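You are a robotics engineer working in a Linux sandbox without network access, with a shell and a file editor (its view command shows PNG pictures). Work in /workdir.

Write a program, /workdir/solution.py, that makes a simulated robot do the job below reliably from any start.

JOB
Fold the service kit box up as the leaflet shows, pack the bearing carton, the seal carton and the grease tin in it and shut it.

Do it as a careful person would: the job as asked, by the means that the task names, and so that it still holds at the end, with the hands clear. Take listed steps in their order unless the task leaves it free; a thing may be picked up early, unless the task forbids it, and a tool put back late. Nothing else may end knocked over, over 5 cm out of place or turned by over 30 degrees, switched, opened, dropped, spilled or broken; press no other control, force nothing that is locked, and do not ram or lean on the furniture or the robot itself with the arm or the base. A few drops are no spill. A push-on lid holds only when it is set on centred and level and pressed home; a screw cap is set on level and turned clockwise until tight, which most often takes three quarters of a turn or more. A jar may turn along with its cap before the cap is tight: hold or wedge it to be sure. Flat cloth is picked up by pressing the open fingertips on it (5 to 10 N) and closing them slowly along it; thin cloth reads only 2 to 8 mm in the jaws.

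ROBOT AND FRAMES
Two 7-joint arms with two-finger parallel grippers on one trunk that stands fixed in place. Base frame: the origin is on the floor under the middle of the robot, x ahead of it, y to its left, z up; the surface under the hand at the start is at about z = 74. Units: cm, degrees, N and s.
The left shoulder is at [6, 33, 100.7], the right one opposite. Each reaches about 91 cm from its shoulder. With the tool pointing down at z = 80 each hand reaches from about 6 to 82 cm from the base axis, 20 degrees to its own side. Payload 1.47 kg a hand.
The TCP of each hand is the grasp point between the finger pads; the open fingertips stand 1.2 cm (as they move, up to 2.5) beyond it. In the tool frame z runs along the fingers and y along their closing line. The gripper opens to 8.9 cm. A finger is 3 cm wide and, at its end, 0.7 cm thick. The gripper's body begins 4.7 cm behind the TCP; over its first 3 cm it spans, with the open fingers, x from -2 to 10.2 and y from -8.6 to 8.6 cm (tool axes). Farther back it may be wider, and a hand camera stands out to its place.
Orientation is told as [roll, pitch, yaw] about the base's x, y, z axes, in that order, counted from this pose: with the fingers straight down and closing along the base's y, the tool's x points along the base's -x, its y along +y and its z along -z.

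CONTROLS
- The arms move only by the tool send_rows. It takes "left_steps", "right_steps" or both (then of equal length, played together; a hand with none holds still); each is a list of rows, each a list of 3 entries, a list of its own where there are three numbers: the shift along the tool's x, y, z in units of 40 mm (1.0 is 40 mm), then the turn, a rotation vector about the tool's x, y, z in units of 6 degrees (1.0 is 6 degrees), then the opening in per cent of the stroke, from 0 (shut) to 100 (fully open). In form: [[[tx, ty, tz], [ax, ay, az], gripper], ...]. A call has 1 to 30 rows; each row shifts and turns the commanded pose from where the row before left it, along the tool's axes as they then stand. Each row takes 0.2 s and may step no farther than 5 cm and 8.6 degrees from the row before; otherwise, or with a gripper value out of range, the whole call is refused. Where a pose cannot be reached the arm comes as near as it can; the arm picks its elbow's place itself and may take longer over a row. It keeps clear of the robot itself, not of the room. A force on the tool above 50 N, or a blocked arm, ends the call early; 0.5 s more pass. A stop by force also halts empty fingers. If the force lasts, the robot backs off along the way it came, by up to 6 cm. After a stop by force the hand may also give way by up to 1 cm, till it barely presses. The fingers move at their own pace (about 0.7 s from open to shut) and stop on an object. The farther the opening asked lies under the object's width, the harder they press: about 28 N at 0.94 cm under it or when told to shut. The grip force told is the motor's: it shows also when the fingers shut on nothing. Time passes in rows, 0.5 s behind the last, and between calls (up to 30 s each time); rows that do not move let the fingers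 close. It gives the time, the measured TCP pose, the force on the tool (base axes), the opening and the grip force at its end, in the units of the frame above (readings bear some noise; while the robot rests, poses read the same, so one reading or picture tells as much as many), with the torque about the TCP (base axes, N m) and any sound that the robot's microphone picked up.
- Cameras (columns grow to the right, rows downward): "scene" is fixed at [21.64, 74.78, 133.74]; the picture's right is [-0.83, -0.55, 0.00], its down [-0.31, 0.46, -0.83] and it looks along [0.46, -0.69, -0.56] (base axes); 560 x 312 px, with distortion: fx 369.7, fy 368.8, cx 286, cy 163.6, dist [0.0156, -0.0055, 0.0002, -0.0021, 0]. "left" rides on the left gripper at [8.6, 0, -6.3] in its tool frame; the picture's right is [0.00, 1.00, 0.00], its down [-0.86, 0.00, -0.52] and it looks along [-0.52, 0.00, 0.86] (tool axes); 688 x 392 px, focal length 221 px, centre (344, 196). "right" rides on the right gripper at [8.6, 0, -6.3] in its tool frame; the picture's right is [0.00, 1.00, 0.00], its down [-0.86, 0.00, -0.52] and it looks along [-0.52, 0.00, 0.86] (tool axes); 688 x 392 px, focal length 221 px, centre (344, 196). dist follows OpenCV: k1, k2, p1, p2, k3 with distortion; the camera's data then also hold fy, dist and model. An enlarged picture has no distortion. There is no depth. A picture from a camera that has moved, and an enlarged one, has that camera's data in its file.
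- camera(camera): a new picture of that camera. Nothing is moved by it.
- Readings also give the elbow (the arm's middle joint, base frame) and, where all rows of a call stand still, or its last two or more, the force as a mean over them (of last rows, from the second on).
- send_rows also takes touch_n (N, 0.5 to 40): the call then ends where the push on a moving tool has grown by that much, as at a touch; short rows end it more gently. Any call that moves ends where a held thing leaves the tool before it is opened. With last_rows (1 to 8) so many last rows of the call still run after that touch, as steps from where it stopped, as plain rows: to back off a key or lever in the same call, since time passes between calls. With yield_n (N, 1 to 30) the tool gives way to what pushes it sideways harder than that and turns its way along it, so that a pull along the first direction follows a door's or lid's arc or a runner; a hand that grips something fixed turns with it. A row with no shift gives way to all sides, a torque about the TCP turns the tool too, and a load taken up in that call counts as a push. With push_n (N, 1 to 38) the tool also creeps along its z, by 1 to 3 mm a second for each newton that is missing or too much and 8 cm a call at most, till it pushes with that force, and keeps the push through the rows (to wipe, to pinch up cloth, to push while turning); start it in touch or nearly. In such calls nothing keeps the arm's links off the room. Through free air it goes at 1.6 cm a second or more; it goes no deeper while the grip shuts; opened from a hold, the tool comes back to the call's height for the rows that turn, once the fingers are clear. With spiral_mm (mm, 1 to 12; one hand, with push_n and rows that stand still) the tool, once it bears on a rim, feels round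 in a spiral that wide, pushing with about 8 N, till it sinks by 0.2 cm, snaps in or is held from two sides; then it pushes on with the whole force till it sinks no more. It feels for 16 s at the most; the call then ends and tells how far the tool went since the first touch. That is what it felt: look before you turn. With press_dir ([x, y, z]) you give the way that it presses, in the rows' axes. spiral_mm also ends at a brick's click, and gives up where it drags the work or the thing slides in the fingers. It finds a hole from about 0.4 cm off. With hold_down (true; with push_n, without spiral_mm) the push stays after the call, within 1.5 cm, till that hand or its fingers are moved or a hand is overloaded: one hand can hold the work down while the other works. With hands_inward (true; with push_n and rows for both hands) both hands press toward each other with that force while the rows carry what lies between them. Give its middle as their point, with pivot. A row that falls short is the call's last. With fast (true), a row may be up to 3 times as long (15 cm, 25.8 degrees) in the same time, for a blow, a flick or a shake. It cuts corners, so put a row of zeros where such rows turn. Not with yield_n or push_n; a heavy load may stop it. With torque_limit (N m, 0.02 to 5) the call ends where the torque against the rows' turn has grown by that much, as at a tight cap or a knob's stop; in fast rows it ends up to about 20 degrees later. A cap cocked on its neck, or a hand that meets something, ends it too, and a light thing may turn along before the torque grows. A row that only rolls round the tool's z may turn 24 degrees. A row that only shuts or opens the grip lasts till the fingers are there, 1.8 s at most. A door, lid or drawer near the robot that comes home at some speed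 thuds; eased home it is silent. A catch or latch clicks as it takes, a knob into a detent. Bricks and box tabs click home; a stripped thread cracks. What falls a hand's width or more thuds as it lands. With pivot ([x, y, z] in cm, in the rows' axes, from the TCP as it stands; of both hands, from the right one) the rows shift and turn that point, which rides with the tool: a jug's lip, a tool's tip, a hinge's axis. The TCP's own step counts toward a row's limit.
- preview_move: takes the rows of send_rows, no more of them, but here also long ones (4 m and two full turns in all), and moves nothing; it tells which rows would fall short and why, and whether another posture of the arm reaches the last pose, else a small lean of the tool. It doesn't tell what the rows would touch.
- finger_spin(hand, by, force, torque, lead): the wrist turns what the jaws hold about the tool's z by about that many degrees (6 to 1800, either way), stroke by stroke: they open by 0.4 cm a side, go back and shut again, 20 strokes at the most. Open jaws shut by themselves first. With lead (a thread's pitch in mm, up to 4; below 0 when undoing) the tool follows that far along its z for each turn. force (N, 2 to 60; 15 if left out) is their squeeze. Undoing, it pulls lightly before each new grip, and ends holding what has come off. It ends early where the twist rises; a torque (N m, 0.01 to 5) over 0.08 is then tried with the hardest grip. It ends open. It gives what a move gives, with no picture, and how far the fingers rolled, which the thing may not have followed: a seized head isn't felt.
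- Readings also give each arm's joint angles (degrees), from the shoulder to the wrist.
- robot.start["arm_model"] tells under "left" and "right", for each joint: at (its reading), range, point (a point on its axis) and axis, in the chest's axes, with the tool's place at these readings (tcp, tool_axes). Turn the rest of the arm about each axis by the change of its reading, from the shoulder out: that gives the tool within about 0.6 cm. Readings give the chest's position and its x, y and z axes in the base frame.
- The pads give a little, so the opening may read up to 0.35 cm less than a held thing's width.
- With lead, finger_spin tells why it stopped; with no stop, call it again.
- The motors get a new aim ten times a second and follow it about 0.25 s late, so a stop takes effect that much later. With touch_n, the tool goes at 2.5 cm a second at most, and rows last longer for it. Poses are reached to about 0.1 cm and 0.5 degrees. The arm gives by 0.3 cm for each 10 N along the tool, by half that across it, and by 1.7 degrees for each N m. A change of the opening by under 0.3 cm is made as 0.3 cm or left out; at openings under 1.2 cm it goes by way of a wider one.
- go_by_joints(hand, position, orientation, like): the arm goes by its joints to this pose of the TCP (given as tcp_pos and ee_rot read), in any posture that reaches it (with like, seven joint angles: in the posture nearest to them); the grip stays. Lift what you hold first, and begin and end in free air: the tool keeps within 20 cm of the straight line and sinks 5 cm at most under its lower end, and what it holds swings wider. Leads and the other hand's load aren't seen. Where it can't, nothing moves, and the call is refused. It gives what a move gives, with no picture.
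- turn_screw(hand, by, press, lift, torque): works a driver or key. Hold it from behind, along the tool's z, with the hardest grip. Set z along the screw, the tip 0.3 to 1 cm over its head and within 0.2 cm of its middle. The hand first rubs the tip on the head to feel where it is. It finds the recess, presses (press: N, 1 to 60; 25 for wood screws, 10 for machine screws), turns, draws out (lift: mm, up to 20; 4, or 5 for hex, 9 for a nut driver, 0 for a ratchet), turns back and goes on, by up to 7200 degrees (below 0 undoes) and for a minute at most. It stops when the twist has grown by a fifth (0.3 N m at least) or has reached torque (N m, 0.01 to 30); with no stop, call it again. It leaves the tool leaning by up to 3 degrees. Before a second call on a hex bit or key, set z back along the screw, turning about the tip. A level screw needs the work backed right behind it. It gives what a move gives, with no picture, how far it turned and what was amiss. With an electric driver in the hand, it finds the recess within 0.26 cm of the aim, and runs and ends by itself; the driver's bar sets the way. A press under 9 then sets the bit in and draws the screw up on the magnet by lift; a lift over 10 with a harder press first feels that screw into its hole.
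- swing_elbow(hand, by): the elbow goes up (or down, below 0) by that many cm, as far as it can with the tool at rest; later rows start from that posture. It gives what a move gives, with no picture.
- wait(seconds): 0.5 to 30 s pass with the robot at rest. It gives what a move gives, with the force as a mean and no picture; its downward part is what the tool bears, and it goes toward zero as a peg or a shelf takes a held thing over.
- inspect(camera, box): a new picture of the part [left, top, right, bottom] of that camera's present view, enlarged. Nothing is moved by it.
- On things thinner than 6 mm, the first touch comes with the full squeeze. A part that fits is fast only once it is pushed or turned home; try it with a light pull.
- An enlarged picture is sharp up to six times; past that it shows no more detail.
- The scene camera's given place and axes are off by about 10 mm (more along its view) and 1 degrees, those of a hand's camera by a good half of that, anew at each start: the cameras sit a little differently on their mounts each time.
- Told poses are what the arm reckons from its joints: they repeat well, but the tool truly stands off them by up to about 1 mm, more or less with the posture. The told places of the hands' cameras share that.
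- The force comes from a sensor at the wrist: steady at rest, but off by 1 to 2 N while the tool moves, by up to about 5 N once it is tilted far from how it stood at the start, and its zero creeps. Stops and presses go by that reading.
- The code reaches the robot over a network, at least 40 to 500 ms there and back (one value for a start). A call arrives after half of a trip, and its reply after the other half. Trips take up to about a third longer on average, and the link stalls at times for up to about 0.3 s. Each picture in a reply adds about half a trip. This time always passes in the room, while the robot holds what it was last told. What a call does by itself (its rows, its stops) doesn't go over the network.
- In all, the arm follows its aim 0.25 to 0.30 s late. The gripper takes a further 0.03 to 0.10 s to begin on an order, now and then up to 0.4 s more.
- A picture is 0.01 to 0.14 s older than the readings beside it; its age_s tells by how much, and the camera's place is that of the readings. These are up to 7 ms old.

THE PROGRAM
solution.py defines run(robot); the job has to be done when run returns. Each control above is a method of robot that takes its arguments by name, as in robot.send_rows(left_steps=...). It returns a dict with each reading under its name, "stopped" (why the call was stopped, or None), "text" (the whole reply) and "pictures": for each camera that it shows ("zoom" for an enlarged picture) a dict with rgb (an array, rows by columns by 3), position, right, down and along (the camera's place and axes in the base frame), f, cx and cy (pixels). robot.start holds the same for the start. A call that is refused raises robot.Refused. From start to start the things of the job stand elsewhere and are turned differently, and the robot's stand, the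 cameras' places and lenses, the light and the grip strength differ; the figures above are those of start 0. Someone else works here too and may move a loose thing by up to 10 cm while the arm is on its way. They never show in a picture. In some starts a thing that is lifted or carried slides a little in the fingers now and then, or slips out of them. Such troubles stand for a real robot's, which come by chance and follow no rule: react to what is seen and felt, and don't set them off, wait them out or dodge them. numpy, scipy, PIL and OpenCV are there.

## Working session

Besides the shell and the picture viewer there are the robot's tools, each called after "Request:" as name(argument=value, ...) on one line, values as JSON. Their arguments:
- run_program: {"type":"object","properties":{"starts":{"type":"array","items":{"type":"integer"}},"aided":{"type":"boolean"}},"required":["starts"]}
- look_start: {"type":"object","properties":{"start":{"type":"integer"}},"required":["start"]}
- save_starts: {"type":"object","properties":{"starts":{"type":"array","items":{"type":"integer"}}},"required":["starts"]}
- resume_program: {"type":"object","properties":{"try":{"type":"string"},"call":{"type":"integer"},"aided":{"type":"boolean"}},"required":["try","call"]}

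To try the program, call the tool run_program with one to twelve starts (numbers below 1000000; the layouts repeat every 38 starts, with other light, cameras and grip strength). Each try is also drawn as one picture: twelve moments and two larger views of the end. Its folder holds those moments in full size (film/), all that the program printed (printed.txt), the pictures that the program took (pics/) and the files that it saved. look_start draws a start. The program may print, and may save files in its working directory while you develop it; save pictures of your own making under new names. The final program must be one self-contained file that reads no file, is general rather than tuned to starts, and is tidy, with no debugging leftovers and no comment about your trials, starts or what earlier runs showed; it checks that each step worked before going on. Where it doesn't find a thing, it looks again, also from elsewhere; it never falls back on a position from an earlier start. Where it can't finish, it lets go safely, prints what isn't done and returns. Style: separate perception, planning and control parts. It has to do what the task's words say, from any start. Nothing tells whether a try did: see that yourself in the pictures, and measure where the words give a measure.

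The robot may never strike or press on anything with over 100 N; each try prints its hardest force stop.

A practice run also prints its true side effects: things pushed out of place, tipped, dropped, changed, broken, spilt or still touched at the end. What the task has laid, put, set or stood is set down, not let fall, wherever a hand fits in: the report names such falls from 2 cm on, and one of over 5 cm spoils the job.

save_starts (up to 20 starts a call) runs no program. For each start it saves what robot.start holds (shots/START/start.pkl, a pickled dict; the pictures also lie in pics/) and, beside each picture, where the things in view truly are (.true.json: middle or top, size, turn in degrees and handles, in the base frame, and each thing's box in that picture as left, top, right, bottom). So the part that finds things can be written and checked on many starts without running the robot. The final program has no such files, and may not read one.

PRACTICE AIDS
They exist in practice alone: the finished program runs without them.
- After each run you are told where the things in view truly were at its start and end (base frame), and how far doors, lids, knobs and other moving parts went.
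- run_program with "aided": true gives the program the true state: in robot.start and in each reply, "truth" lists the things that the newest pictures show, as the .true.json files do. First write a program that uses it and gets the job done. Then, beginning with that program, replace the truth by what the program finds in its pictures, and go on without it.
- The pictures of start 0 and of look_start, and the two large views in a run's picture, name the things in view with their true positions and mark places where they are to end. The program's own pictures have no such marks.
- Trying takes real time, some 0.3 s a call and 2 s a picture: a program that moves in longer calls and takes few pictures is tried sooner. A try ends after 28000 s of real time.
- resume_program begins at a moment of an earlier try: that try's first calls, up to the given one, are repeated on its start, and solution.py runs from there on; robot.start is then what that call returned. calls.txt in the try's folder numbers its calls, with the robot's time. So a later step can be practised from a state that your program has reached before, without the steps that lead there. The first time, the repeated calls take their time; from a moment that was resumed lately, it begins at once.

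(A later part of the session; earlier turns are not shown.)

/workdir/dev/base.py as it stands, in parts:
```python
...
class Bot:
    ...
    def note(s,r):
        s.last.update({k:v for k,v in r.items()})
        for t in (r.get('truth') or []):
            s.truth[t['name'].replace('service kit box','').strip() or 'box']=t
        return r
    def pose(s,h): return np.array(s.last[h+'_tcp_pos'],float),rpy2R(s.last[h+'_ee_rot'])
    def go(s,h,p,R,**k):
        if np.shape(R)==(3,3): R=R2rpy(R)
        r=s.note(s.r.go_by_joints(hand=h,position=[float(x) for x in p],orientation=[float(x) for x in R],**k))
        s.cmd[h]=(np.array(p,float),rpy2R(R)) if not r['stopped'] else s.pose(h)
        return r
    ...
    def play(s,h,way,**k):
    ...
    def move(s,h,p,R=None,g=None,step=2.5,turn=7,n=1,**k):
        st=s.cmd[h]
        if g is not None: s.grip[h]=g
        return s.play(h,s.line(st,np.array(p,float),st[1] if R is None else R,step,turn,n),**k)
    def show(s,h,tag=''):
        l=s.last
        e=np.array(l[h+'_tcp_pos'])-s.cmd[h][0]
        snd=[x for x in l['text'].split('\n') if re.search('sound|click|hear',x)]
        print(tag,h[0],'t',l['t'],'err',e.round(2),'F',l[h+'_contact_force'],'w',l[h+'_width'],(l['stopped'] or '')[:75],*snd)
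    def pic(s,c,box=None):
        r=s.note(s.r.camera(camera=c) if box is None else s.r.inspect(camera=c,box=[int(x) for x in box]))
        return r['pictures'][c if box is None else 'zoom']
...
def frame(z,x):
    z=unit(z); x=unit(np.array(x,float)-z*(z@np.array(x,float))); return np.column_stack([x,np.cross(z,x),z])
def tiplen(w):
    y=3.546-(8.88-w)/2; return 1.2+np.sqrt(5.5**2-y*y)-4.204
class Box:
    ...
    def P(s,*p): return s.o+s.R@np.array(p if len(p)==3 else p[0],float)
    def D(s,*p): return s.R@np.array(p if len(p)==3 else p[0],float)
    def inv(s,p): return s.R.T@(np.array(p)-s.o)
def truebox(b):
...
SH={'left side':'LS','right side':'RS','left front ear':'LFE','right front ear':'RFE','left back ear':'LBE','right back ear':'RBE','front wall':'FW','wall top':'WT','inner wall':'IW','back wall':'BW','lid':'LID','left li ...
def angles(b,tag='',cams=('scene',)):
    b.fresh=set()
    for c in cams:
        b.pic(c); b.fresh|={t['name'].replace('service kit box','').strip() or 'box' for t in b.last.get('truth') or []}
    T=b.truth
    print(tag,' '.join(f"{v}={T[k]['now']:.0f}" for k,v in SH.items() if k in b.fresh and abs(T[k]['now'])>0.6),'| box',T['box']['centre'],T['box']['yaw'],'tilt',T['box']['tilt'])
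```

```bash
cd /workdir; cat >> dev/base.py <<'E'
def hold(b,h,n=15,rows=3):
    R=b.cmd[h][1]
    r=b.note(b.r.send_rows(**{h+'_steps':[[[0,0,0],[0,0,0],b.grip[h]]]*rows},push_n=n,hold_down=True,press_dir=[float(x) for x in R.T@[0,0,-1]]))
    b.cmd[h]=(b.pose(h)[0],R); return r
def tang(b,tag=''):
    T={t['name'].replace('service kit box','').strip() or 'box':t for t in b.last.get('truth') or []}
    b.fresh=set(T)
    print('   ',tag,' '.join(f"{v}={T[k]['now']:.1f}" for k,v in SH.items() if k in T and abs(T[k]['now'])>0.6),'| box',*([T['box']['centre'],T['box']['yaw'],T['box']['tilt']] if 'box' in T else []),len(T))
E
cat > dev/e2.py <<'E'
def run(robot):
    b=Bot(robot)
    angles(b,'start',('scene','left'))
    B=truebox(b); print(B.o,B.yaw)
    RL=B.R@frame([0,-0.2,-1],[0,1,0])
    b.go('left',B.P(3,5,12),RL); r=b.move('left',B.P(3,5,0.3+1.0)-RL[:,2]*2.42,g=0,n=6); b.show('left')
    b.move('left',B.P(3,5,-0.5)-RL[:,2]*2.42,step=0.3,touch_n=4); b.show('left','touch')
    b.move('left',b.cmd['left'][0]-[0,0,0.5],n=3); b.show('left','hold')
    b.note(robot.wait(seconds=1)); b.show('left','wait')
    b.move('left',b.cmd['left'][0],n=3); b.show('left','zero')
    b.move('left',b.cmd['left'][0]+[0,0,0.3],n=3); b.show('left','up.3')
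    b.move('left',b.cmd['left'][0]+[0,0,0.3],n=3); b.show('left','up.3')
    hold(b,'left'); b.show('left','held'); tang(b)
    w=4.0; g=w/8.88*100
    RR=B.R@frame([np.sin(np.radians(8)),0,-np.cos(np.radians(8))],[0,-1,0])
    sy=np.sign(RR[:,1]@B.D(-1,0,0))
    off=np.array([0,sy*w/2,tiplen(w)])
    def at(u,z,R=RR): return B.P(u,-3,z)-R@off
    def tipnow():
        p,R=b.pose('right'); t=B.inv(p+R@off); print('   tip',t.round(2),'LF',b.last['left_contact_force']); tang(b); return t
    b.go('right',at(-14,10),RR); b.move('right',at(-13.8,1.0),g=g,n=6); b.show('right')
    b.move('right',at(-13.8,-0.5),step=0.15,touch_n=3); b.show('right','table'); tipnow()
    z0=B.inv(b.cmd['right'][0]+RR@off)[2]-0.03
    b.move('right',at(-12.0,z0),step=0.1,touch_n=4); b.show('right','edge'); tip=tipnow()
    rad=-9.15-B.inv(b.cmd['right'][0]+RR@off)[0]-0.1
    a0=0
    for a1 in (20,40,60):
        way=[(at(-9.15-rad*np.cos(a),z0+rad*np.sin(a)),RR) for a in np.radians(np.arange(a0,a1+.1,2.5))]
        b.play('right',way); b.show('right',a1); a0=a1; tipnow()
        angles(b,a1,('right',))
    b.move('right',at(-14,3)); tang(b); angles(b,'released',('right','left','scene')); b.show('left')
E
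cat dev/base.py dev/e2.py > solution.py
```

```text
(no output)
```

Request:
run_program(starts=[0], aided=true)

```text
start 0: the program ran to its end; ended at 37 s after 25 calls; force stops 0; side effects: kit box is still touched; picture: runs/010_start0/film.png
truly, at the start (base frame, cm): service kit box middle [62.7, -1.0, 74.1], turned -16.0 degrees; bearing carton middle [73.8, -20.1, 74.8], turned -1.0 degrees; service kit box inside top [62.7, -0.9, 74.3], turned -16.0 degrees; seal carton middle [60.1, -33.5, 74.8], turned -165.0 degrees; grease tin middle [65.6, 46.7, 74.9], turned -20.0 degrees; service kit box inner wall middle [58.6, -14.9, 74.1], turned to 0.0 degrees (shut 90.0, open 0.0); service kit box left front ear middle [49.2, -7.7, 74.1], turned to 0.0 degrees (shut 90.0, open 0.0); service kit box wall top middle [59.2, -12.8, 74.1], turned to 0.0 degrees (shut 90.0, open 0.0); service kit box front wall middle [59.8, -10.7, 74.1], turned to -0.0 degrees (shut 90.0, open 0.0); service kit box left back ear middle [54.9, 11.7, 74.1], turned to 0.0 degrees (shut 90.0, open 0.0); service kit box left lid wing middle [58.6, 20.9, 74.1], turned to 0.0 degrees (shut 90.0, open 0.0); service kit box right front ear middle [70.4, -13.9, 74.1], turned to 0.0 degrees (shut 90.0, open 0.0); service kit box left side middle [52.1, 2.1, 74.1], turned to 0.0 degrees (shut 90.0, open 0.0); service kit box lid middle [68.2, 17.8, 74.1], turned to 0.0 degrees (shut 90.0, open 0.0); service kit box back wall middle [65.5, 8.6, 74.1], turned to -0.0 degrees (shut 90.0, open 0.0); service kit box lid flap middle [70.8, 26.5, 74.1], turned to 0.0 degrees (shut 90.0, open 0.0)
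truly, at the end (base frame, cm): service kit box middle [63.0, -1.1, 74.1], turned -17.0 degrees; bearing carton middle [73.8, -20.1, 74.8], turned -1.0 degrees; service kit box inside top [63.1, -1.0, 74.3], turned -17.0 degrees; seal carton middle [60.1, -33.5, 74.8], turned -165.0 degrees; grease tin middle [65.6, 46.7, 74.9], turned -20.0 degrees; service kit box back wall middle [65.9, 8.5, 74.2], turned to 0.0 degrees (shut 90.0, open 0.0); service kit box left side middle [52.4, 2.0, 74.2], turned to 0.0 degrees (shut 90.0, open 0.0); service kit box left front ear middle [49.5, -7.8, 74.2], turned to 0.0 degrees (shut 90.0, open 0.0); service kit box right back ear middle [76.4, 5.3, 74.2], turned to 0.0 degrees (shut 90.0, open 0.0); service kit box right side middle [73.6, -4.3, 74.2], turned to 0.0 degrees (shut 90.0, open 0.0); service kit box left back ear middle [55.3, 11.6, 74.2], turned to 0.0 degrees (shut 90.0, open 0.0); service kit box lid middle [68.6, 17.7, 74.2], turned to -0.0 degrees (shut 90.0, open 0.0); service kit box front wall middle [60.1, -10.8, 74.2], turned to 0.0 degrees (shut 90.0, open 0.0); service kit box right lid wing middle [78.4, 15.1, 74.2], turned to 0.0 degrees (shut 90.0, open 0.0); service kit box wall top middle [59.5, -12.9, 74.2], turned to -0.0 degrees (shut 90.0, open 0.0); service kit box right front ear middle [70.7, -14.0, 74.2], turned to 0.0 degrees (shut 90.0, open 0.0)
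truly, parts that move: service kit box inner wall turns from 90 (shut) to 0 (open) degrees: 0 at the start, 0 to 0 on the way, -0 at the end; service kit box left front ear turns from 90 (shut) to 0 (open) degrees: 0 at the start, 0 to 0 on the way, 0 at the end; service kit box wall top turns from 90 (shut) to 0 (open) degrees: 0 at the start, 0 to 0 on the way, -0 at the end; service kit box front wall turns from 90 (shut) to 0 (open) degrees: -0 at the start, -0 to -0 on the way, 0 at the end; service kit box left back ear turns from 90 (shut) to 0 (open) degrees: 0 at the start, 0 to 0 on the way, 0 at the end; service kit box left lid wing turns from 90 (shut) to 0 (open) degrees: 0 at the start, 0 to 0 on the way, 0 at the end; service kit box right front ear turns from 90 (shut) to 0 (open) degrees: 0 at the start, 0 to 0 on the way, 0 at the end; service kit box left side turns from 90 (shut) to 0 (open) degrees: 0 at the start, 0 to 0 on the way, 0 at the end
start  | box [62.7, -1.0, 74.1] -16.0 tilt 0
[62.69200879 -1.01745029 74.        ] -16.474441886680534
 l t 7.4 err [-0.   -0.01  0.02] F [0.1, 0.1, 0.2] w 0.0 
touch l t 8.8 err [ 0.02 -0.01  0.  ] F [0.3, 0.1, 0.9] w 0.0 stopped in row 4 (left hand): the force on the tool changed by as much as w
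hold l t 10.0 err [ 0.06 -0.03  0.47] F [-2.1, 0.5, 7.1] w 0.0 
wait l t 11.6 err [ 0.07 -0.03  0.47] F [-2.1, 0.5, 7.1] w 0.0 
zero l t 12.8 err [ 0.07 -0.03  0.47] F [-1.9, 0.5, 7.2] w 0.0 
up.3 l t 14.0 err [ 0.08 -0.02  0.19] F [0.3, -0.3, 3.1] w 0.0 
up.3 l t 15.2 err [ 0.02  0.03 -0.03] F [0.2, 0.2, 0.2] w 0.0 
held l t 16.4 err [0. 0. 0.] F [-4.7, 2.3, 14.3] w 0.0 
      | box [62.9, -1.1, 74.1] -16.0 0 16
 r t 24.1 err [-0.09 -0.    0.02] F [0.1, 0.1, 0.2] w 4.0 
table r t 26.3 err [-0.1  -0.02  0.  ] F [0.2, 0.2, 0.2] w 4.0 stopped in row 8 (right hand): the force on the tool changed by as much as 
   tip [-13.88  -3.05   0.1 ] LF [-3.2, 2.0, 15.3]
      | box [63.0, -1.1, 74.1] -16.0 0 16
edge r t 28.4 err [-0.01 -0.02 -0.  ] F [0.2, -0.1, 0.2] w 4.0 stopped in row 8 (right hand): the force on the tool changed by as much as 
   tip [-13.34  -3.03   0.09] LF [-2.9, 1.9, 15.1]
      | box [63.0, -1.1, 74.1] -16.0 0 16
20 r t 30.8 err [-0.   -0.01  0.05] F [0.0, -0.1, 0.2] w 4.0 
   tip [-13.    -3.01   1.52] LF [-2.4, 1.7, 14.8]
      | box [63.0, -1.1, 74.1] -16.0 0 16
20  | box [63.0, -1.1, 74.1] -16.0 tilt 0
40 r t 33.4 err [ 0.04 -0.05  0.03] F [0.0, 0.0, 0.2] w 4.0 
   tip [-12.23  -3.05   2.74] LF [-2.2, 1.6, 14.9]
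      | box [63.0, -1.1, 74.1] -16.0 0 16
40  | box [63.0, -1.1, 74.1] -16.0 tilt 0
60 r t 35.9 err [-0.01  0.01 -0.05] F [0.0, 0.1, 0.2] w 4.0 
   tip [-11.2   -3.     3.57] LF [-1.9, 1.5, 14.5]
      | box [63.0, -1.1, 74.1] -16.0 0 16
60  | box [63.0, -1.1, 74.1] -16.0 tilt 0
      | box [63.0, -1.1, 74.1] -16.0 0 16
released  | box [63.0, -1.1, 74.1] -17.0 tilt 0
 l t 37.0 err [ 0.14 -0.07  0.02] F [-2.0, 1.5, 14.5] w 0.0
```

```bash
cd /workdir; cat > dev/e2.py <<'E'
def run(robot):
    b=Bot(robot)
    angles(b,'start',('scene','left'))
    B=truebox(b); print(B.o,B.yaw)
    RL=B.R@frame([0,-0.2,-1],[0,1,0])
    b.go('left',B.P(4,0,12),RL); r=b.move('left',B.P(4,0,0.3+1.0)-RL[:,2]*2.42,g=0,n=6); b.show('left')
    b.move('left',B.P(4,0,-0.5)-RL[:,2]*2.42,step=0.3,touch_n=4); b.show('left','touch')
    hold(b,'left'); b.show('left','held'); tang(b)
    w=4.0; g=w/8.88*100
    RR=B.R@frame([np.sin(np.radians(6)),0,-np.cos(np.radians(6))],[0,-1,0])
    sy=np.sign(RR[:,1]@B.D(-1,0,0))
    off=np.array([0,sy*w/2,tiplen(w)])
    def at(u,z,R=RR): return B.P(u,-2,z)-R@off
    def tipnow():
        p,R=b.pose('right'); t=B.inv(p+R@off); print('   tip',t.round(2),'LF',b.last['left_contact_force']); tang(b); return t
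    b.go('right',at(-14,10),RR); angles(b,'held',('right',)); B=truebox(b); b.move('right',at(-13.5,1.0),g=g,n=6); b.show('right')
    b.move('right',at(-13.5,-0.5),step=0.15,touch_n=3); b.show('right','table'); tipnow()
    z0=B.inv(b.cmd['right'][0]+RR@off)[2]
    b.move('right',at(-12.95+0.3,z0),step=0.2); b.show('right','edge'); tip=tipnow()
    rad=3.8-0.3
    a0=0
    for a1 in (5,10,20,40,60,80,90,100):
        way=[(at(-9.15-rad*np.cos(a),z0+rad*np.sin(a)),RR) for a in np.radians(np.arange(a0,a1+.1,2.5))]
        if a1>60: way=[(at(-9.15-0.15-2.5/np.tan(np.radians(a1)),2.5),RR)]*3
        b.play('right',way); b.show('right',a1); a0=a1; tipnow()
    b.pic('right')
    b.move('right',at(-11,2.5)); tang(b); b.note(robot.wait(seconds=5)); tang(b); b.pic('right');b.note(robot.wait(seconds=20)); tang(b)
E
cat dev/base.py dev/e2.py > solution.py
```

```text
(no output)
```

Request:
run_program(starts=[0], aided=true)

```text
start 0: the program crashed; ended at 10 s after 7 calls; force stops 0; side effects: kit box is still touched; picture: runs/011_start0/film.png
truly, at the start (base frame, cm): service kit box middle [62.7, -1.0, 74.1], turned -16.0 degrees; bearing carton middle [73.8, -20.1, 74.8], turned -1.0 degrees; service kit box inside top [62.7, -0.9, 74.3], turned -16.0 degrees; seal carton middle [60.1, -33.5, 74.8], turned -165.0 degrees; grease tin middle [65.6, 46.7, 74.9], turned -20.0 degrees; service kit box inner wall middle [58.6, -14.9, 74.1], turned to 0.0 degrees (shut 90.0, open 0.0); service kit box left front ear middle [49.2, -7.7, 74.1], turned to 0.0 degrees (shut 90.0, open 0.0); service kit box wall top middle [59.2, -12.8, 74.1], turned to 0.0 degrees (shut 90.0, open 0.0); service kit box front wall middle [59.8, -10.7, 74.1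], turned to -0.0 degrees (shut 90.0, open 0.0); service kit box left back ear middle [54.9, 11.7, 74.1], turned to 0.0 degrees (shut 90.0, open 0.0); service kit box left lid wing middle [58.6, 20.9, 74.1], turned to 0.0 degrees (shut 90.0, open 0.0); service kit box right front ear middle [70.4, -13.9, 74.1], turned to 0.0 degrees (shut 90.0, open 0.0); service kit box left side middle [52.1, 2.1, 74.1], turned to 0.0 degrees (shut 90.0, open 0.0); service kit box lid middle [68.2, 17.8, 74.1], turned to 0.0 degrees (shut 90.0, open 0.0); service kit box back wall middle [65.5, 8.6, 74.1], turned to -0.0 degrees (shut 90.0, open 0.0); service kit box lid flap middle [70.8, 26.5, 74.1], turned to 0.0 degrees (shut 90.0, open 0.0)
truly, at the end (base frame, cm): service kit box middle [62.9, -1.1, 74.1], turned -16.0 degrees; bearing carton middle [73.8, -20.1, 74.8], turned -1.0 degrees; service kit box inside top [62.9, -1.0, 74.3], turned -16.0 degrees; seal carton middle [60.1, -33.5, 74.8], turned -165.0 degrees; grease tin middle [65.6, 46.7, 74.9], turned -20.0 degrees; service kit box right side middle [73.5, -4.2, 74.2], turned to 0.0 degrees (shut 90.0, open 0.0); service kit box back wall middle [65.7, 8.6, 74.1], turned to 0.0 degrees (shut 90.0, open 0.0); service kit box front wall middle [60.0, -10.8, 74.2], turned to 0.0 degrees (shut 90.0, open 0.0); service kit box right back ear middle [76.3, 5.4, 74.2], turned to 0.0 degrees (shut 90.0, open 0.0); service kit box right front ear middle [70.6, -14.0, 74.2], turned to 0.0 degrees (shut 90.0, open 0.0); service kit box wall top middle [59.4, -12.9, 74.2], turned to -0.0 degrees (shut 90.0, open 0.0); service kit box left side middle [52.2, 2.0, 74.2], turned to 0.0 degrees (shut 90.0, open 0.0); service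 kit box inner wall middle [58.8, -15.0, 74.2], turned to -0.0 degrees (shut 90.0, open 0.0); service kit box left back ear middle [55.1, 11.6, 74.2], turned to 0.0 degrees (shut 90.0, open 0.0); service kit box left front ear middle [49.4, -7.8, 74.2], turned to 0.0 degrees (shut 90.0, open 0.0); service kit box lid middle [68.4, 17.7, 74.2], turned to -0.0 degrees (shut 90.0, open 0.0)
truly, parts that move: service kit box inner wall turns from 90 (shut) to 0 (open) degrees: 0 at the start, 0 to 0 on the way, -0 at the end; service kit box left front ear turns from 90 (shut) to 0 (open) degrees: 0 at the start, 0 to 0 on the way, 0 at the end; service kit box wall top turns from 90 (shut) to 0 (open) degrees: 0 at the start, 0 to 0 on the way, -0 at the end; service kit box front wall turns from 90 (shut) to 0 (open) degrees: -0 at the start, -0 to -0 on the way, 0 at the end; service kit box left back ear turns from 90 (shut) to 0 (open) degrees: 0 at the start, 0 to 0 on the way, 0 at the end; service kit box left lid wing turns from 90 (shut) to 0 (open) degrees: 0 at the start, 0 to 0 on the way, 0 at the end; service kit box right front ear turns from 90 (shut) to 0 (open) degrees: 0 at the start, 0 to 0 on the way, 0 at the end; service kit box left side turns from 90 (shut) to 0 (open) degrees: 0 at the start, 0 to 0 on the way, 0 at the end
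start  | box [62.7, -1.0, 74.1] -16.0 tilt 0
[62.69200879 -1.01745029 74.        ] -16.474441886680534
 l t 7.5 err [-0.04 -0.    0.02] F [0.0, -0.1, 0.0] w 0.0 
touch l t 8.9 err [-0.02  0.01  0.  ] F [0.2, 0.2, 0.6] w 0.0 stopped in row 4 (left hand): the force on the tool changed by as much as w
held l t 10.1 err [0. 0. 0.] F [-5.0, 3.2, 14.5] w 0.0 
      | box [62.9, -1.1, 74.1] -16.0 0 16
Traceback (most recent call last):
  File "solution.py", line 118, in run
    b.go('right',at(-14,10),RR); angles(b,'held',('right',)); B=truebox(b); b.move('right',at(-13.5,1.0),g=g,n=6); b.show('right')
    ~~~~^^^^^^^^^^^^^^^^^^^^^^^
  File "solution.py", line 23, in go
    r=s.note(s.r.go_by_joints(hand=h,position=[float(x) for x in p],orientation=[float(x) for x in R],**k))
             ~~~~~~~~~~~~~~~~^^^^^^^^^^^^^^^^^^^^^^^^^^^^^^^^^^^^^^^^^^^^^^^^^^^^^^^^^^^^^^^^^^^^^^^^^^^^^
Refused: it found no way there; nothing moved
```

```bash
cd /workdir; sed -i 's/B.P(4,0,/B.P(3,5,/g; s/B.P(u,-2,z)/B.P(u,-3,z)/' dev/e2.py; cat dev/base.py dev/e2.py > solution.py
```

```text
(no output)
```

Request:
run_program(starts=[0], aided=true)

```text
start 0: the program ran to its end; ended at 62 s after 24 calls; force stops 0; side effects: kit box is still touched; picture: runs/012_start0/film.png
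truly, at the start (base frame, cm): service kit box middle [62.7, -1.0, 74.1], turned -16.0 degrees; bearing carton middle [73.8, -20.1, 74.8], turned -1.0 degrees; service kit box inside top [62.7, -0.9, 74.3], turned -16.0 degrees; seal carton middle [60.1, -33.5, 74.8], turned -165.0 degrees; grease tin middle [65.6, 46.7, 74.9], turned -20.0 degrees; service kit box inner wall middle [58.6, -14.9, 74.1], turned to 0.0 degrees (shut 90.0, open 0.0); service kit box left front ear middle [49.2, -7.7, 74.1], turned to 0.0 degrees (shut 90.0, open 0.0); service kit box wall top middle [59.2, -12.8, 74.1], turned to 0.0 degrees (shut 90.0, open 0.0); service kit box front wall middle [59.8, -10.7, 74.1], turned to -0.0 degrees (shut 90.0, open 0.0); service kit box left back ear middle [54.9, 11.7, 74.1], turned to 0.0 degrees (shut 90.0, open 0.0); service kit box left lid wing middle [58.6, 20.9, 74.1], turned to 0.0 degrees (shut 90.0, open 0.0); service kit box right front ear middle [70.4, -13.9, 74.1], turned to 0.0 degrees (shut 90.0, open 0.0); service kit box left side middle [52.1, 2.1, 74.1], turned to 0.0 degrees (shut 90.0, open 0.0); service kit box lid middle [68.2, 17.8, 74.1], turned to 0.0 degrees (shut 90.0, open 0.0); service kit box back wall middle [65.5, 8.6, 74.1], turned to -0.0 degrees (shut 90.0, open 0.0); service kit box lid flap middle [70.8, 26.5, 74.1], turned to 0.0 degrees (shut 90.0, open 0.0)
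truly, at the end (base frame, cm): service kit box middle [63.1, -1.2, 74.1], turned -16.0 degrees; bearing carton middle [73.8, -20.1, 74.8], turned -1.0 degrees; service kit box inside top [63.1, -1.0, 74.3], turned -16.0 degrees; seal carton middle [60.1, -33.5, 74.8], turned -165.0 degrees; grease tin middle [65.6, 46.7, 74.9], turned -20.0 degrees; service kit box left side middle [52.5, 1.9, 74.2], turned to 1.1 degrees (shut 90.0, open 0.0); service kit box back wall middle [65.9, 8.5, 74.2], turned to 0.0 degrees (shut 90.0, open 0.0); service kit box left front ear middle [49.6, -7.8, 74.2], turned to -0.0 degrees (shut 90.0, open 0.0); service kit box right back ear middle [76.5, 5.3, 74.2], turned to 0.0 degrees (shut 90.0, open 0.0); service kit box right side middle [73.7, -4.3, 74.2], turned to 0.0 degrees (shut 90.0, open 0.0); service kit box front wall middle [60.2, -10.9, 74.2], turned to -0.0 degrees (shut 90.0, open 0.0); service kit box left back ear middle [55.3, 11.5, 74.2], turned to 0.0 degrees (shut 90.0, open 0.0); service kit box wall top middle [59.6, -13.0, 74.2], turned to -0.0 degrees (shut 90.0, open 0.0); service kit box lid middle [68.6, 17.6, 74.2], turned to -0.0 degrees (shut 90.0, open 0.0); service kit box inner wall middle [59.0, -15.1, 74.2], turned to -0.0 degrees (shut 90.0, open 0.0); service kit box right lid wing middle [78.4, 15.0, 74.2], turned to 0.0 degrees (shut 90.0, open 0.0)
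truly, parts that move: service kit box inner wall turns from 90 (shut) to 0 (open) degrees: 0 at the start, 0 to 0 on the way, -0 at the end; service kit box left front ear turns from 90 (shut) to 0 (open) degrees: 0 at the start, 0 to 0 on the way, -0 at the end; service kit box wall top turns from 90 (shut) to 0 (open) degrees: 0 at the start, 0 to 0 on the way, -0 at the end; service kit box front wall turns from 90 (shut) to 0 (open) degrees: -0 at the start, -0 to -0 on the way, -0 at the end; service kit box left back ear turns from 90 (shut) to 0 (open) degrees: 0 at the start, 0 to 0 on the way, 0 at the end; service kit box left lid wing turns from 90 (shut) to 0 (open) degrees: 0 at the start, 0 to 0 on the way, 0 at the end; service kit box right front ear turns from 90 (shut) to 0 (open) degrees: 0 at the start, 0 to 0 on the way, 0 at the end; service kit box left side turns from 90 (shut) to 0 (open) degrees: 0 at the start, 0 to 2.9 on the way, 1.1 at the end
start  | box [62.7, -1.0, 74.1] -16.0 tilt 0
[62.69200879 -1.01745029 74.        ] -16.474441886680534
 l t 7.4 err [-0.02  0.03 -0.05] F [0.2, -0.1, 0.2] w 0.0 
touch l t 8.9 err [0.06 0.02 0.  ] F [0.1, 0.2, 0.4] w 0.0 stopped in row 5 (left hand): the force on the tool changed by as much as w
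held l t 10.1 err [0. 0. 0.] F [-5.0, 2.4, 13.7] w 0.0 
      | box [62.9, -1.1, 74.1] -16.0 0 16
held  | box [63.0, -1.1, 74.1] -16.0 tilt 0
 r t 18.3 err [0.02 0.03 0.  ] F [0.2, 0.2, 0.2] w 4.0 
table r t 20.5 err [-0.06  0.05  0.  ] F [0.1, 0.1, 0.1] w 4.0 stopped in row 8 (right hand): the force on the tool changed by as much as 
   tip [-13.58  -2.97   0.08] LF [-3.0, 1.7, 14.1]
      | box [63.0, -1.2, 74.1] -16.0 0 16
edge r t 22.1 err [-0.2   0.04  0.01] F [-1.9, 0.5, 0.2] w 4.04 
   tip [-12.86  -3.02   0.09] LF [-2.7, 1.5, 14.0]
      | box [63.0, -1.2, 74.1] -16.0 0 16
5 r t 23.3 err [-0.12 -0.02 -0.09] F [-2.2, 0.6, -1.4] w 4.04 
   tip [-12.75  -3.06   0.3 ] LF [-1.9, 0.8, 14.7]
     LS=2.9 | box [63.0, -1.2, 74.1] -16.0 0 16
10 r t 24.5 err [-0.07  0.   -0.01] F [0.2, 0.1, 0.0] w 4.0 
   tip [-12.66  -3.02   0.68] LF [-1.4, 0.8, 14.4]
     LS=1.1 | box [63.1, -1.2, 74.1] -16.0 0 16
20 r t 26.1 err [-0.09  0.03 -0.02] F [0.2, -0.1, 0.2] w 4.0 
   tip [-12.54  -3.     1.26] LF [-1.5, 0.9, 14.4]
     LS=1.1 | box [63.1, -1.2, 74.1] -16.0 0 16
40 r t 28.5 err [-0.05 -0.03 -0.03] F [0.2, 0.0, 0.0] w 4.0 
   tip [-11.87  -3.04   2.3 ] LF [-1.5, 0.9, 14.4]
     LS=1.1 | box [63.1, -1.2, 74.1] -16.0 0 16
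60 r t 30.9 err [0.01 0.03 0.01] F [-0.1, -0.2, 0.2] w 4.0 
   tip [-10.9   -2.97   3.12] LF [-1.2, 0.9, 14.3]
     LS=1.1 | box [63.1, -1.2, 74.1] -16.0 0 16
80 r t 32.1 err [-0.04 -0.   -0.03] F [0.0, 0.0, 0.0] w 4.0 
   tip [-9.78 -3.01  2.47] LF [-1.2, 0.9, 14.4]
     LS=1.1 | box [63.1, -1.2, 74.1] -16.0 0 16
90 r t 33.3 err [-0.07  0.03  0.01] F [0.0, 0.1, 0.3] w 4.0 
   tip [-9.38 -2.99  2.51] LF [-1.2, 1.0, 14.3]
     LS=1.1 | box [63.1, -1.2, 74.1] -16.0 0 16
100 r t 34.5 err [-0.04  0.05  0.01] F [0.1, 0.1, 0.2] w 4.0 
   tip [-8.91 -2.97  2.51] LF [-1.2, 0.9, 14.2]
     LS=1.1 | box [63.1, -1.2, 74.1] -16.0 0 16
     LS=1.1 | box [63.1, -1.2, 74.1] -16.0 0 16
     LS=1.1 | box [63.1, -1.2, 74.1] -16.0 0 16
     LS=1.1 | box [63.1, -1.2, 74.1] -16.0 0 16
```

```bash
cd /workdir; cat > dev/e2.py <<'E'
def run(robot):
    b=Bot(robot)
    angles(b,'start',('scene','left'))
    B=truebox(b); print(B.o,B.yaw)
    RL=B.R@frame([0,-0.2,-1],[0,1,0])
    b.go('left',B.P(3,5,12),RL); r=b.move('left',B.P(3,5,0.3+1.0)-RL[:,2]*2.42,g=0,n=6); b.show('left')
    b.move('left',B.P(3,5,-0.5)-RL[:,2]*2.42,step=0.3,touch_n=4); b.show('left','touch')
    hold(b,'left',20); b.show('left','held'); tang(b)
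    w=4.0; g=w/8.88*100
    RR=B.R@frame([np.sin(np.radians(6)),0,-np.cos(np.radians(6))],[0,-1,0])
    sy=np.sign(RR[:,1]@B.D(-1,0,0))
    off=np.array([0,sy*w/2,tiplen(w)])
    def at(u,z,R=RR): return B.P(u,-3,z)-R@off
    def tipnow():
        p,R=b.pose('right'); t=B.inv(p+R@off); print('   tip',t.round(2),'LF',b.last['left_contact_force']); tang(b); return t
    b.go('right',at(-14,10),RR); angles(b,'held',('right',)); B=truebox(b); b.move('right',at(-13.5,1.0),g=g,n=6); b.show('right')
    b.move('right',at(-13.5,-0.5),step=0.15,touch_n=3); b.show('right','table'); tipnow()
    z0=B.inv(b.cmd['right'][0]+RR@off)[2]
    b.move('right',at(-12.95+0.7,z0),step=0.2); b.show('right','edge'); tip=tipnow()
    rad=3.8-0.7
    a0=0
    for a1 in (5,10,20,40,60,80,90,100):
        way=[(at(-9.15-rad*np.cos(a),z0+rad*np.sin(a)),RR) for a in np.radians(np.arange(a0,a1+.1,2.5))]
        if a1>60: way=[(at(-9.15-0.15-2.5/np.tan(np.radians(a1)),2.5),RR)]*3
        b.play('right',way); b.show('right',a1); a0=a1; tipnow()
    b.pic('right')
    b.move('right',at(-11,2.5)); tang(b); b.note(robot.wait(seconds=5)); tang(b); b.pic('right');b.note(robot.wait(seconds=20)); tang(b)
E
cat dev/base.py dev/e2.py > solution.py
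```

```text
(no output)
```

Request:
run_program(starts=[0], aided=true)

```text
start 0: the program ran to its end; ended at 62 s after 24 calls; force stops 0; side effects: kit box is still touched; picture: runs/013_start0/film.png
truly, at the start (base frame, cm): service kit box middle [62.7, -1.0, 74.1], turned -16.0 degrees; bearing carton middle [73.8, -20.1, 74.8], turned -1.0 degrees; service kit box inside top [62.7, -0.9, 74.3], turned -16.0 degrees; seal carton middle [60.1, -33.5, 74.8], turned -165.0 degrees; grease tin middle [65.6, 46.7, 74.9], turned -20.0 degrees; service kit box inner wall middle [58.6, -14.9, 74.1], turned to 0.0 degrees (shut 90.0, open 0.0); service kit box left front ear middle [49.2, -7.7, 74.1], turned to 0.0 degrees (shut 90.0, open 0.0); service kit box wall top middle [59.2, -12.8, 74.1], turned to 0.0 degrees (shut 90.0, open 0.0); service kit box front wall middle [59.8, -10.7, 74.1], turned to -0.0 degrees (shut 90.0, open 0.0); service kit box left back ear middle [54.9, 11.7, 74.1], turned to 0.0 degrees (shut 90.0, open 0.0); service kit box left lid wing middle [58.6, 20.9, 74.1], turned to 0.0 degrees (shut 90.0, open 0.0); service kit box right front ear middle [70.4, -13.9, 74.1], turned to 0.0 degrees (shut 90.0, open 0.0); service kit box left side middle [52.1, 2.1, 74.1], turned to 0.0 degrees (shut 90.0, open 0.0); service kit box lid middle [68.2, 17.8, 74.1], turned to 0.0 degrees (shut 90.0, open 0.0); service kit box back wall middle [65.5, 8.6, 74.1], turned to -0.0 degrees (shut 90.0, open 0.0); service kit box lid flap middle [70.8, 26.5, 74.1], turned to 0.0 degrees (shut 90.0, open 0.0)
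truly, at the end (base frame, cm): service kit box middle [63.3, -1.2, 74.1], turned -16.0 degrees; bearing carton middle [73.8, -20.1, 74.8], turned -1.0 degrees; service kit box inside top [63.3, -1.1, 74.3], turned -16.0 degrees; seal carton middle [60.1, -33.5, 74.8], turned -165.0 degrees; grease tin middle [65.6, 46.7, 74.9], turned -20.0 degrees; service kit box left side middle [52.7, 1.8, 74.2], turned to 0.5 degrees (shut 90.0, open 0.0); service kit box back wall middle [66.1, 8.4, 74.2], turned to 0.0 degrees (shut 90.0, open 0.0); service kit box left front ear middle [49.9, -8.0, 74.2], turned to 0.0 degrees (shut 90.0, open 0.0); service kit box right back ear middle [76.7, 5.3, 74.2], turned to 0.0 degrees (shut 90.0, open 0.0); service kit box right side middle [73.9, -4.3, 74.2], turned to 0.0 degrees (shut 90.0, open 0.0); service kit box front wall middle [60.5, -10.9, 74.2], turned to -0.0 degrees (shut 90.0, open 0.0); service kit box left back ear middle [55.5, 11.4, 74.2], turned to 0.0 degrees (shut 90.0, open 0.0); service kit box wall top middle [59.9, -13.1, 74.2], turned to -0.0 degrees (shut 90.0, open 0.0); service kit box lid middle [68.7, 17.6, 74.2], turned to -0.0 degrees (shut 90.0, open 0.0); service kit box inner wall middle [59.3, -15.2, 74.2], turned to -0.0 degrees (shut 90.0, open 0.0); service kit box right lid wing middle [78.5, 15.1, 74.2], turned to 0.0 degrees (shut 90.0, open 0.0)
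truly, parts that move: service kit box inner wall turns from 90 (shut) to 0 (open) degrees: 0 at the start, 0 to 0 on the way, -0 at the end; service kit box left front ear turns from 90 (shut) to 0 (open) degrees: 0 at the start, 0 to 0 on the way, 0 at the end; service kit box wall top turns from 90 (shut) to 0 (open) degrees: 0 at the start, 0 to 0 on the way, -0 at the end; service kit box front wall turns from 90 (shut) to 0 (open) degrees: -0 at the start, -0 to -0 on the way, -0 at the end; service kit box left back ear turns from 90 (shut) to 0 (open) degrees: 0 at the start, 0 to 0 on the way, 0 at the end; service kit box left lid wing turns from 90 (shut) to 0 (open) degrees: 0 at the start, 0 to 0 on the way, 0 at the end; service kit box right front ear turns from 90 (shut) to 0 (open) degrees: 0 at the start, 0 to 0 on the way, 0 at the end; service kit box left side turns from 90 (shut) to 0 (open) degrees: 0 at the start, 0 to 3.6 on the way, 0.5 at the end
start  | box [62.7, -1.0, 74.1] -16.0 tilt 0
[62.69200879 -1.01745029 74.        ] -16.474441886680534
 l t 7.4 err [ 0.02  0.02 -0.05] F [0.0, 0.2, 0.0] w 0.0 
touch l t 8.9 err [0.07 0.01 0.  ] F [0.1, 0.2, 0.5] w 0.0 stopped in row 5 (left hand): the force on the tool changed by as much as w
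held l t 10.1 err [0. 0. 0.] F [-6.4, 3.0, 17.5] w 0.0 
      | box [62.8, -1.1, 74.1] -16.0 0 16
held  | box [63.0, -1.1, 74.1] -16.0 tilt 0
 r t 18.2 err [-0.06 -0.    0.01] F [0.3, 0.1, 0.1] w 4.0 
table r t 20.4 err [-0.11  0.05  0.  ] F [0.2, 0.0, 0.1] w 4.0 stopped in row 8 (right hand): the force on the tool changed by as much as 
   tip [-13.61  -2.99   0.08] LF [-4.7, 2.0, 19.1]
      | box [63.0, -1.2, 74.1] -16.0 0 16
edge r t 22.4 err [-0.37  0.09 -0.01] F [-5.7, -0.1, 1.4] w 4.08 
   tip [-12.64  -3.03   0.08] LF [-2.1, 1.4, 18.8]
      | box [63.2, -1.2, 74.1] -16.0 0 16
5 r t 23.6 err [-0.36  0.11 -0.21] F [-4.8, 0.3, -0.7] w 4.08 
   tip [-12.62  -3.01   0.15] LF [-1.6, 1.2, 18.6]
     LS=1.1 | box [63.2, -1.2, 74.1] -16.0 0 16
10 r t 24.9 err [-0.33  0.08 -0.3 ] F [-5.5, -0.1, -1.3] w 4.08 
   tip [-12.56  -3.04   0.33] LF [-1.5, 1.5, 19.0]
     LS=3.6 | box [63.2, -1.2, 74.1] -16.0 0 16
20 r t 26.4 err [-0.02 -0.04 -0.04] F [0.0, 0.2, 0.1] w 4.0 
   tip [-12.06  -3.04   1.09] LF [-1.2, 1.9, 19.8]
      | box [63.3, -1.2, 74.1] -16.0 0 16
40 r t 28.8 err [-0.   -0.02 -0.03] F [0.1, 0.0, 0.2] w 4.0 
   tip [-11.51  -3.02   2.03] LF [-1.2, 1.9, 19.6]
      | box [63.3, -1.2, 74.1] -16.0 0 16
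60 r t 31.2 err [-0.01  0.04 -0.02] F [0.1, 0.0, 0.1] w 4.0 
   tip [-10.72  -2.97   2.73] LF [-1.0, 1.8, 19.7]
      | box [63.3, -1.2, 74.1] -16.0 0 16
80 r t 32.4 err [-0.   -0.04 -0.01] F [0.2, -0.1, 0.3] w 4.0 
   tip [-9.72 -3.05  2.48] LF [-1.0, 1.9, 19.6]
      | box [63.3, -1.2, 74.1] -16.0 0 16
90 r t 33.6 err [-0.04  0.   -0.02] F [0.0, 0.1, 0.3] w 4.0 
   tip [-9.33 -3.02  2.47] LF [-1.0, 1.8, 19.6]
      | box [63.3, -1.2, 74.1] -16.0 0 16
100 r t 34.8 err [-0.   -0.01 -0.02] F [0.1, 0.0, 0.2] w 4.0 
   tip [-8.85 -3.02  2.47] LF [-1.0, 1.9, 19.6]
      | box [63.3, -1.2, 74.1] -16.0 0 16
      | box [63.3, -1.2, 74.1] -16.0 0 16
      | box [63.3, -1.2, 74.1] -16.0 0 16
      | box [63.3, -1.2, 74.1] -16.0 0 16
```

```bash
cd /workdir; cat > dev/e2.py <<'E'
def run(robot):
    b=Bot(robot)
    angles(b,'start',('scene','left'))
    B=truebox(b); print(B.o,B.yaw)
    RL=B.R@frame([0,-0.2,-1],[0,1,0])
    b.go('left',B.P(3,5,12),RL); r=b.move('left',B.P(3,5,0.3+1.0)-RL[:,2]*2.42,g=0,n=6)
    b.move('left',B.P(3,5,-0.5)-RL[:,2]*2.42,step=0.3,touch_n=4)
    hold(b,'left',25)
    w=4.0; g=w/8.88*100
    first=True
    for tilt,pre in ((0,0.6),(15,0.6),(-5,0.6),(3,1.0)):
        RR=B.R@frame([np.sin(np.radians(tilt)),0,-np.cos(np.radians(tilt))],[0,-1,0])
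        sy=np.sign(RR[:,1]@B.D(-1,0,0))
        if tilt<=0: w=0; off=np.array([0,-sy*0.7,tiplen(0)])
        else: w=4; off=np.array([0,sy*w/2,tiplen(w)])
        g=w/8.88*100
        def at(u,z,R=RR): return B.P(u,-3,z)-R@off
        def tipnow():
            p,R=b.pose('right'); t=B.inv(p+R@off); F=B.R.T@b.last['right_contact_force']
            a=[x['now'] for x in b.last['truth'] if x['name'].endswith('left side')]
            print('   u %.2f z %.2f Fu %.1f Fz %.1f'%(t[0],t[2],F[0],F[2]),a); return t,F
        if first: b.go('right',at(-14,10),RR); first=False
        else: b.move('right',at(-14,3),RR,g=g,n=5)
        angles(b,'tilt %d'%tilt,('right',)); B=truebox(b); b.move('right',at(-13.5,1.0),g=g,n=6)
        b.move('right',at(-13.5,-0.5),step=0.15,touch_n=3); tipnow()
        z0=B.inv(b.cmd['right'][0]+RR@off)[2]
        b.move('right',at(-12.95+pre,z0),step=0.2); tipnow()
        rad=3.8-pre
        for a in np.radians([3,6,9,11,13,15,18,21,25,30]):
            b.play('right',[(at(-9.15-rad*np.cos(a),z0+rad*np.sin(a)),RR)]); t,F=tipnow()
            if abs(F[0])<0.4: break
        b.pic('right')
        b.move('right',at(-14,3))
E
cat dev/base.py dev/e2.py > solution.py
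```

```text
(no output)
```

Request:
run_program(starts=[0], aided=true)

```text
start 0: the program ran to its end; ended at 73 s after 60 calls; force stops 0; side effects: kit box is still touched; picture: runs/014_start0/film.png
truly, at the start (base frame, cm): service kit box middle [62.7, -1.0, 74.1], turned -16.0 degrees; bearing carton middle [73.8, -20.1, 74.8], turned -1.0 degrees; service kit box inside top [62.7, -0.9, 74.3], turned -16.0 degrees; seal carton middle [60.1, -33.5, 74.8], turned -165.0 degrees; grease tin middle [65.6, 46.7, 74.9], turned -20.0 degrees; service kit box inner wall middle [58.6, -14.9, 74.1], turned to 0.0 degrees (shut 90.0, open 0.0); service kit box left front ear middle [49.2, -7.7, 74.1], turned to 0.0 degrees (shut 90.0, open 0.0); service kit box wall top middle [59.2, -12.8, 74.1], turned to 0.0 degrees (shut 90.0, open 0.0); service kit box front wall middle [59.8, -10.7, 74.1], turned to -0.0 degrees (shut 90.0, open 0.0); service kit box left back ear middle [54.9, 11.7, 74.1], turned to 0.0 degrees (shut 90.0, open 0.0); service kit box left lid wing middle [58.6, 20.9, 74.1], turned to 0.0 degrees (shut 90.0, open 0.0); service kit box right front ear middle [70.4, -13.9, 74.1], turned to 0.0 degrees (shut 90.0, open 0.0); service kit box left side middle [52.1, 2.1, 74.1], turned to 0.0 degrees (shut 90.0, open 0.0); service kit box lid middle [68.2, 17.8, 74.1], turned to 0.0 degrees (shut 90.0, open 0.0); service kit box back wall middle [65.5, 8.6, 74.1], turned to -0.0 degrees (shut 90.0, open 0.0); service kit box lid flap middle [70.8, 26.5, 74.1], turned to 0.0 degrees (shut 90.0, open 0.0)
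truly, at the end (base frame, cm): service kit box middle [63.9, -1.4, 74.1], turned -15.0 degrees; bearing carton middle [73.8, -20.1, 74.8], turned -1.0 degrees; service kit box inside top [63.9, -1.2, 74.3], turned -15.0 degrees; seal carton middle [60.1, -33.5, 74.8], turned -165.0 degrees; grease tin middle [65.6, 46.7, 74.9], turned -20.0 degrees; service kit box back wall middle [66.5, 8.3, 74.2], turned to 0.1 degrees (shut 90.0, open 0.0); service kit box left side middle [53.2, 1.5, 74.2], turned to 0.0 degrees (shut 90.0, open 0.0); service kit box left front ear middle [50.6, -8.4, 74.2], turned to 0.0 degrees (shut 90.0, open 0.0); service kit box right back ear middle [77.1, 5.4, 74.2], turned to 0.0 degrees (shut 90.0, open 0.0); service kit box right side middle [74.6, -4.2, 74.2], turned to 0.0 degrees (shut 90.0, open 0.0); service kit box left back ear middle [55.8, 11.1, 74.2], turned to 0.0 degrees (shut 90.0, open 0.0); service kit box lid middle [69.0, 17.6, 74.2], turned to -0.1 degrees (shut 90.0, open 0.0); service kit box front wall middle [61.3, -11.1, 74.2], turned to 0.0 degrees (shut 90.0, open 0.0); service kit box right lid wing middle [78.8, 15.2, 74.2], turned to -0.0 degrees (shut 90.0, open 0.0); service kit box wall top middle [60.7, -13.3, 74.2], turned to -0.0 degrees (shut 90.0, open 0.0); service kit box right front ear middle [71.9, -14.1, 74.2], turned to 0.0 degrees (shut 90.0, open 0.0)
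truly, parts that move: service kit box inner wall turns from 90 (shut) to 0 (open) degrees: 0 at the start, 0 to 0 on the way, -0 at the end; service kit box left front ear turns from 90 (shut) to 0 (open) degrees: 0 at the start, 0 to 0 on the way, 0 at the end; service kit box wall top turns from 90 (shut) to 0 (open) degrees: 0 at the start, 0 to 0 on the way, -0 at the end; service kit box front wall turns from 90 (shut) to 0 (open) degrees: -0 at the start, -0 to -0 on the way, 0 at the end; service kit box left back ear turns from 90 (shut) to 0 (open) degrees: 0 at the start, 0 to 0 on the way, 0 at the end; service kit box left lid wing turns from 90 (shut) to 0 (open) degrees: 0 at the start, 0 to 0 on the way, 0 at the end; service kit box right front ear turns from 90 (shut) to 0 (open) degrees: 0 at the start, 0 to 0 on the way, 0 at the end; service kit box left side turns from 90 (shut) to 0 (open) degrees: 0 at the start, 0 to 11.5 on the way, 0 at the end
start  | box [62.7, -1.0, 74.1] -16.0 tilt 0
[62.69200879 -1.01745029 74.        ] -16.474441886680534
tilt 0  | box [63.1, -1.2, 74.1] -16.0 tilt 0
   u -13.56 z 0.02 Fu 0.1 Fz 0.1 [0.0]
   u -12.76 z 0.03 Fu -5.7 Fz 2.3 [0.0]
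   u -12.70 z 0.03 Fu -4.8 Fz 0.2 [0.0]
   u -12.70 z 0.16 Fu -4.0 Fz -0.3 [2.0]
   u -12.67 z 0.26 Fu -3.6 Fz -1.3 [3.6]
   u -12.30 z 0.62 Fu -0.3 Fz -0.2 [0.7]
tilt 15 LS=1 | box [63.3, -1.2, 74.1] -16.0 tilt 0
   u -13.53 z 0.17 Fu 0.2 Fz 0.1 [0.7]
   u -12.80 z 0.18 Fu -7.2 Fz 2.7 [0.3]
   u -12.78 z 0.18 Fu -6.8 Fz 1.0 [0.3]
   u -12.71 z 0.27 Fu -5.7 Fz -0.8 [2.2]
   u -12.68 z 0.41 Fu -5.5 Fz -1.3 [4.0]
   u -12.66 z 0.46 Fu -5.3 Fz -1.7 [5.2]
   u -12.61 z 0.58 Fu -4.8 Fz -1.8 [6.2]
   u -12.26 z 1.03 Fu 0.1 Fz 0.1 [0.5]
tilt -5  | box [63.5, -1.3, 74.1] -16.0 tilt 0
   u -13.52 z -0.01 Fu 0.0 Fz 0.2 [0.5]
   u -12.86 z -0.01 Fu -7.2 Fz 3.3 [-0.0]
   u -12.85 z -0.01 Fu -6.7 Fz 0.8 [0.0]
   u -12.80 z 0.08 Fu -5.8 Fz -0.8 [1.8]
   u -12.80 z 0.24 Fu -4.7 Fz -1.7 [4.2]
   u -12.76 z 0.31 Fu -4.5 Fz -2.0 [5.1]
   u -12.73 z 0.49 Fu -2.7 Fz -1.2 [6.0]
   u -12.22 z 0.85 Fu 0.0 Fz 0.1 [0.3]
tilt 3  | box [63.5, -1.3, 74.1] -16.0 tilt 0
   u -13.55 z 0.09 Fu -0.0 Fz 1.6 [0.3]
   u -12.73 z 0.08 Fu -10.8 Fz 4.8 [0.0]
   u -12.70 z 0.08 Fu -9.8 Fz 2.9 [0.1]
   u -12.73 z 0.17 Fu -1.1 Fz 0.3 [0.9]
   u -12.56 z 0.24 Fu -9.4 Fz -0.1 [2.1]
   u -12.53 z 0.29 Fu -9.0 Fz -0.4 [2.8]
   u -12.49 z 0.43 Fu -9.6 Fz -1.0 [4.7]
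   u -12.45 z 0.51 Fu -9.5 Fz -1.3 [6.0]
   u -12.40 z 0.57 Fu -9.5 Fz -1.6 [7.0]
   u -12.35 z 0.73 Fu -9.1 Fz -2.4 [9.3]
   u -12.28 z 0.86 Fu -9.0 Fz -3.0 [11.5]
   u -11.53 z 1.46 Fu 0.4 Fz -0.3 [0.0]
```

```bash
cd /workdir; cat > dev/e2.py <<'E'
def run(robot):
    b=Bot(robot)
    angles(b,'start',('scene','left'))
    B=truebox(b); print(B.o,B.yaw)
    RL=B.R@frame([0,-0.2,-1],[0,1,0])
    b.go('left',B.P(3,5,12),RL); r=b.move('left',B.P(3,5,0.3+1.0)-RL[:,2]*2.42,g=0,n=6)
    b.move('left',B.P(3,5,-0.5)-RL[:,2]*2.42,step=0.3,touch_n=4)
    hold(b,'left',35,6)
    first=True
    for tilt,pre in ((2,1.5),):
        RR=B.R@frame([np.sin(np.radians(tilt)),0,-np.cos(np.radians(tilt))],[0,-1,0])
        sy=np.sign(RR[:,1]@B.D(-1,0,0))
        w=6; off=np.array([0,sy*w/2,tiplen(w)])
        g=w/8.88*100
        def at(u,z,R=RR): return B.P(u,-2,z)-R@off
        def tipnow():
            p,R=b.pose('right'); t=B.inv(p+R@off); F=B.R.T@b.last['right_contact_force']
            a=[x['now'] for x in b.last['truth'] if x['name'].endswith('left side')]
            print('   u %.2f z %.2f Fu %.1f Fz %.1f'%(t[0],t[2],F[0],F[2]),a,b.last['right_width'],(B.R.T@b.last['left_contact_force']).round(0)); return t,F
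        b.go('right',B.P(-15,-4,12),RR)
        angles(b,'tilt %d'%tilt,('right',)); B=truebox(b); b.move('right',at(-13.5,1.0),g=g,n=6)
        b.move('right',at(-13.5,-0.5),step=0.15,touch_n=3); tipnow()
        z0=B.inv(b.cmd['right'][0]+RR@off)[2]
        b.move('right',at(-12.95+pre,z0),step=0.2); tipnow()
        for a in np.radians([5,10,14,18,22,26,30,35,40,45,50]):
            b.play('right',[(at(-9.15-3.8*np.cos(a)+pre,z0+3.8*np.sin(a)),RR)]); t,F=tipnow()
            if abs(F[0])<0.4: break
        b.pic('right'); tang(b)
        for u in (-9.8,-9.3,-8.8,-8.3):
            b.move('right',at(u,2.2)); tipnow()
        for u in (-8.8,-9.3,-9.8,-10.3,-10.8,-11.3,-12):
            b.move('right',at(u,2.2)); tipnow()
        b.pic('right'); b.note(robot.wait(seconds=10)); tang(b)
E
cat dev/base.py dev/e2.py > solution.py
```

```text
(no output)
```

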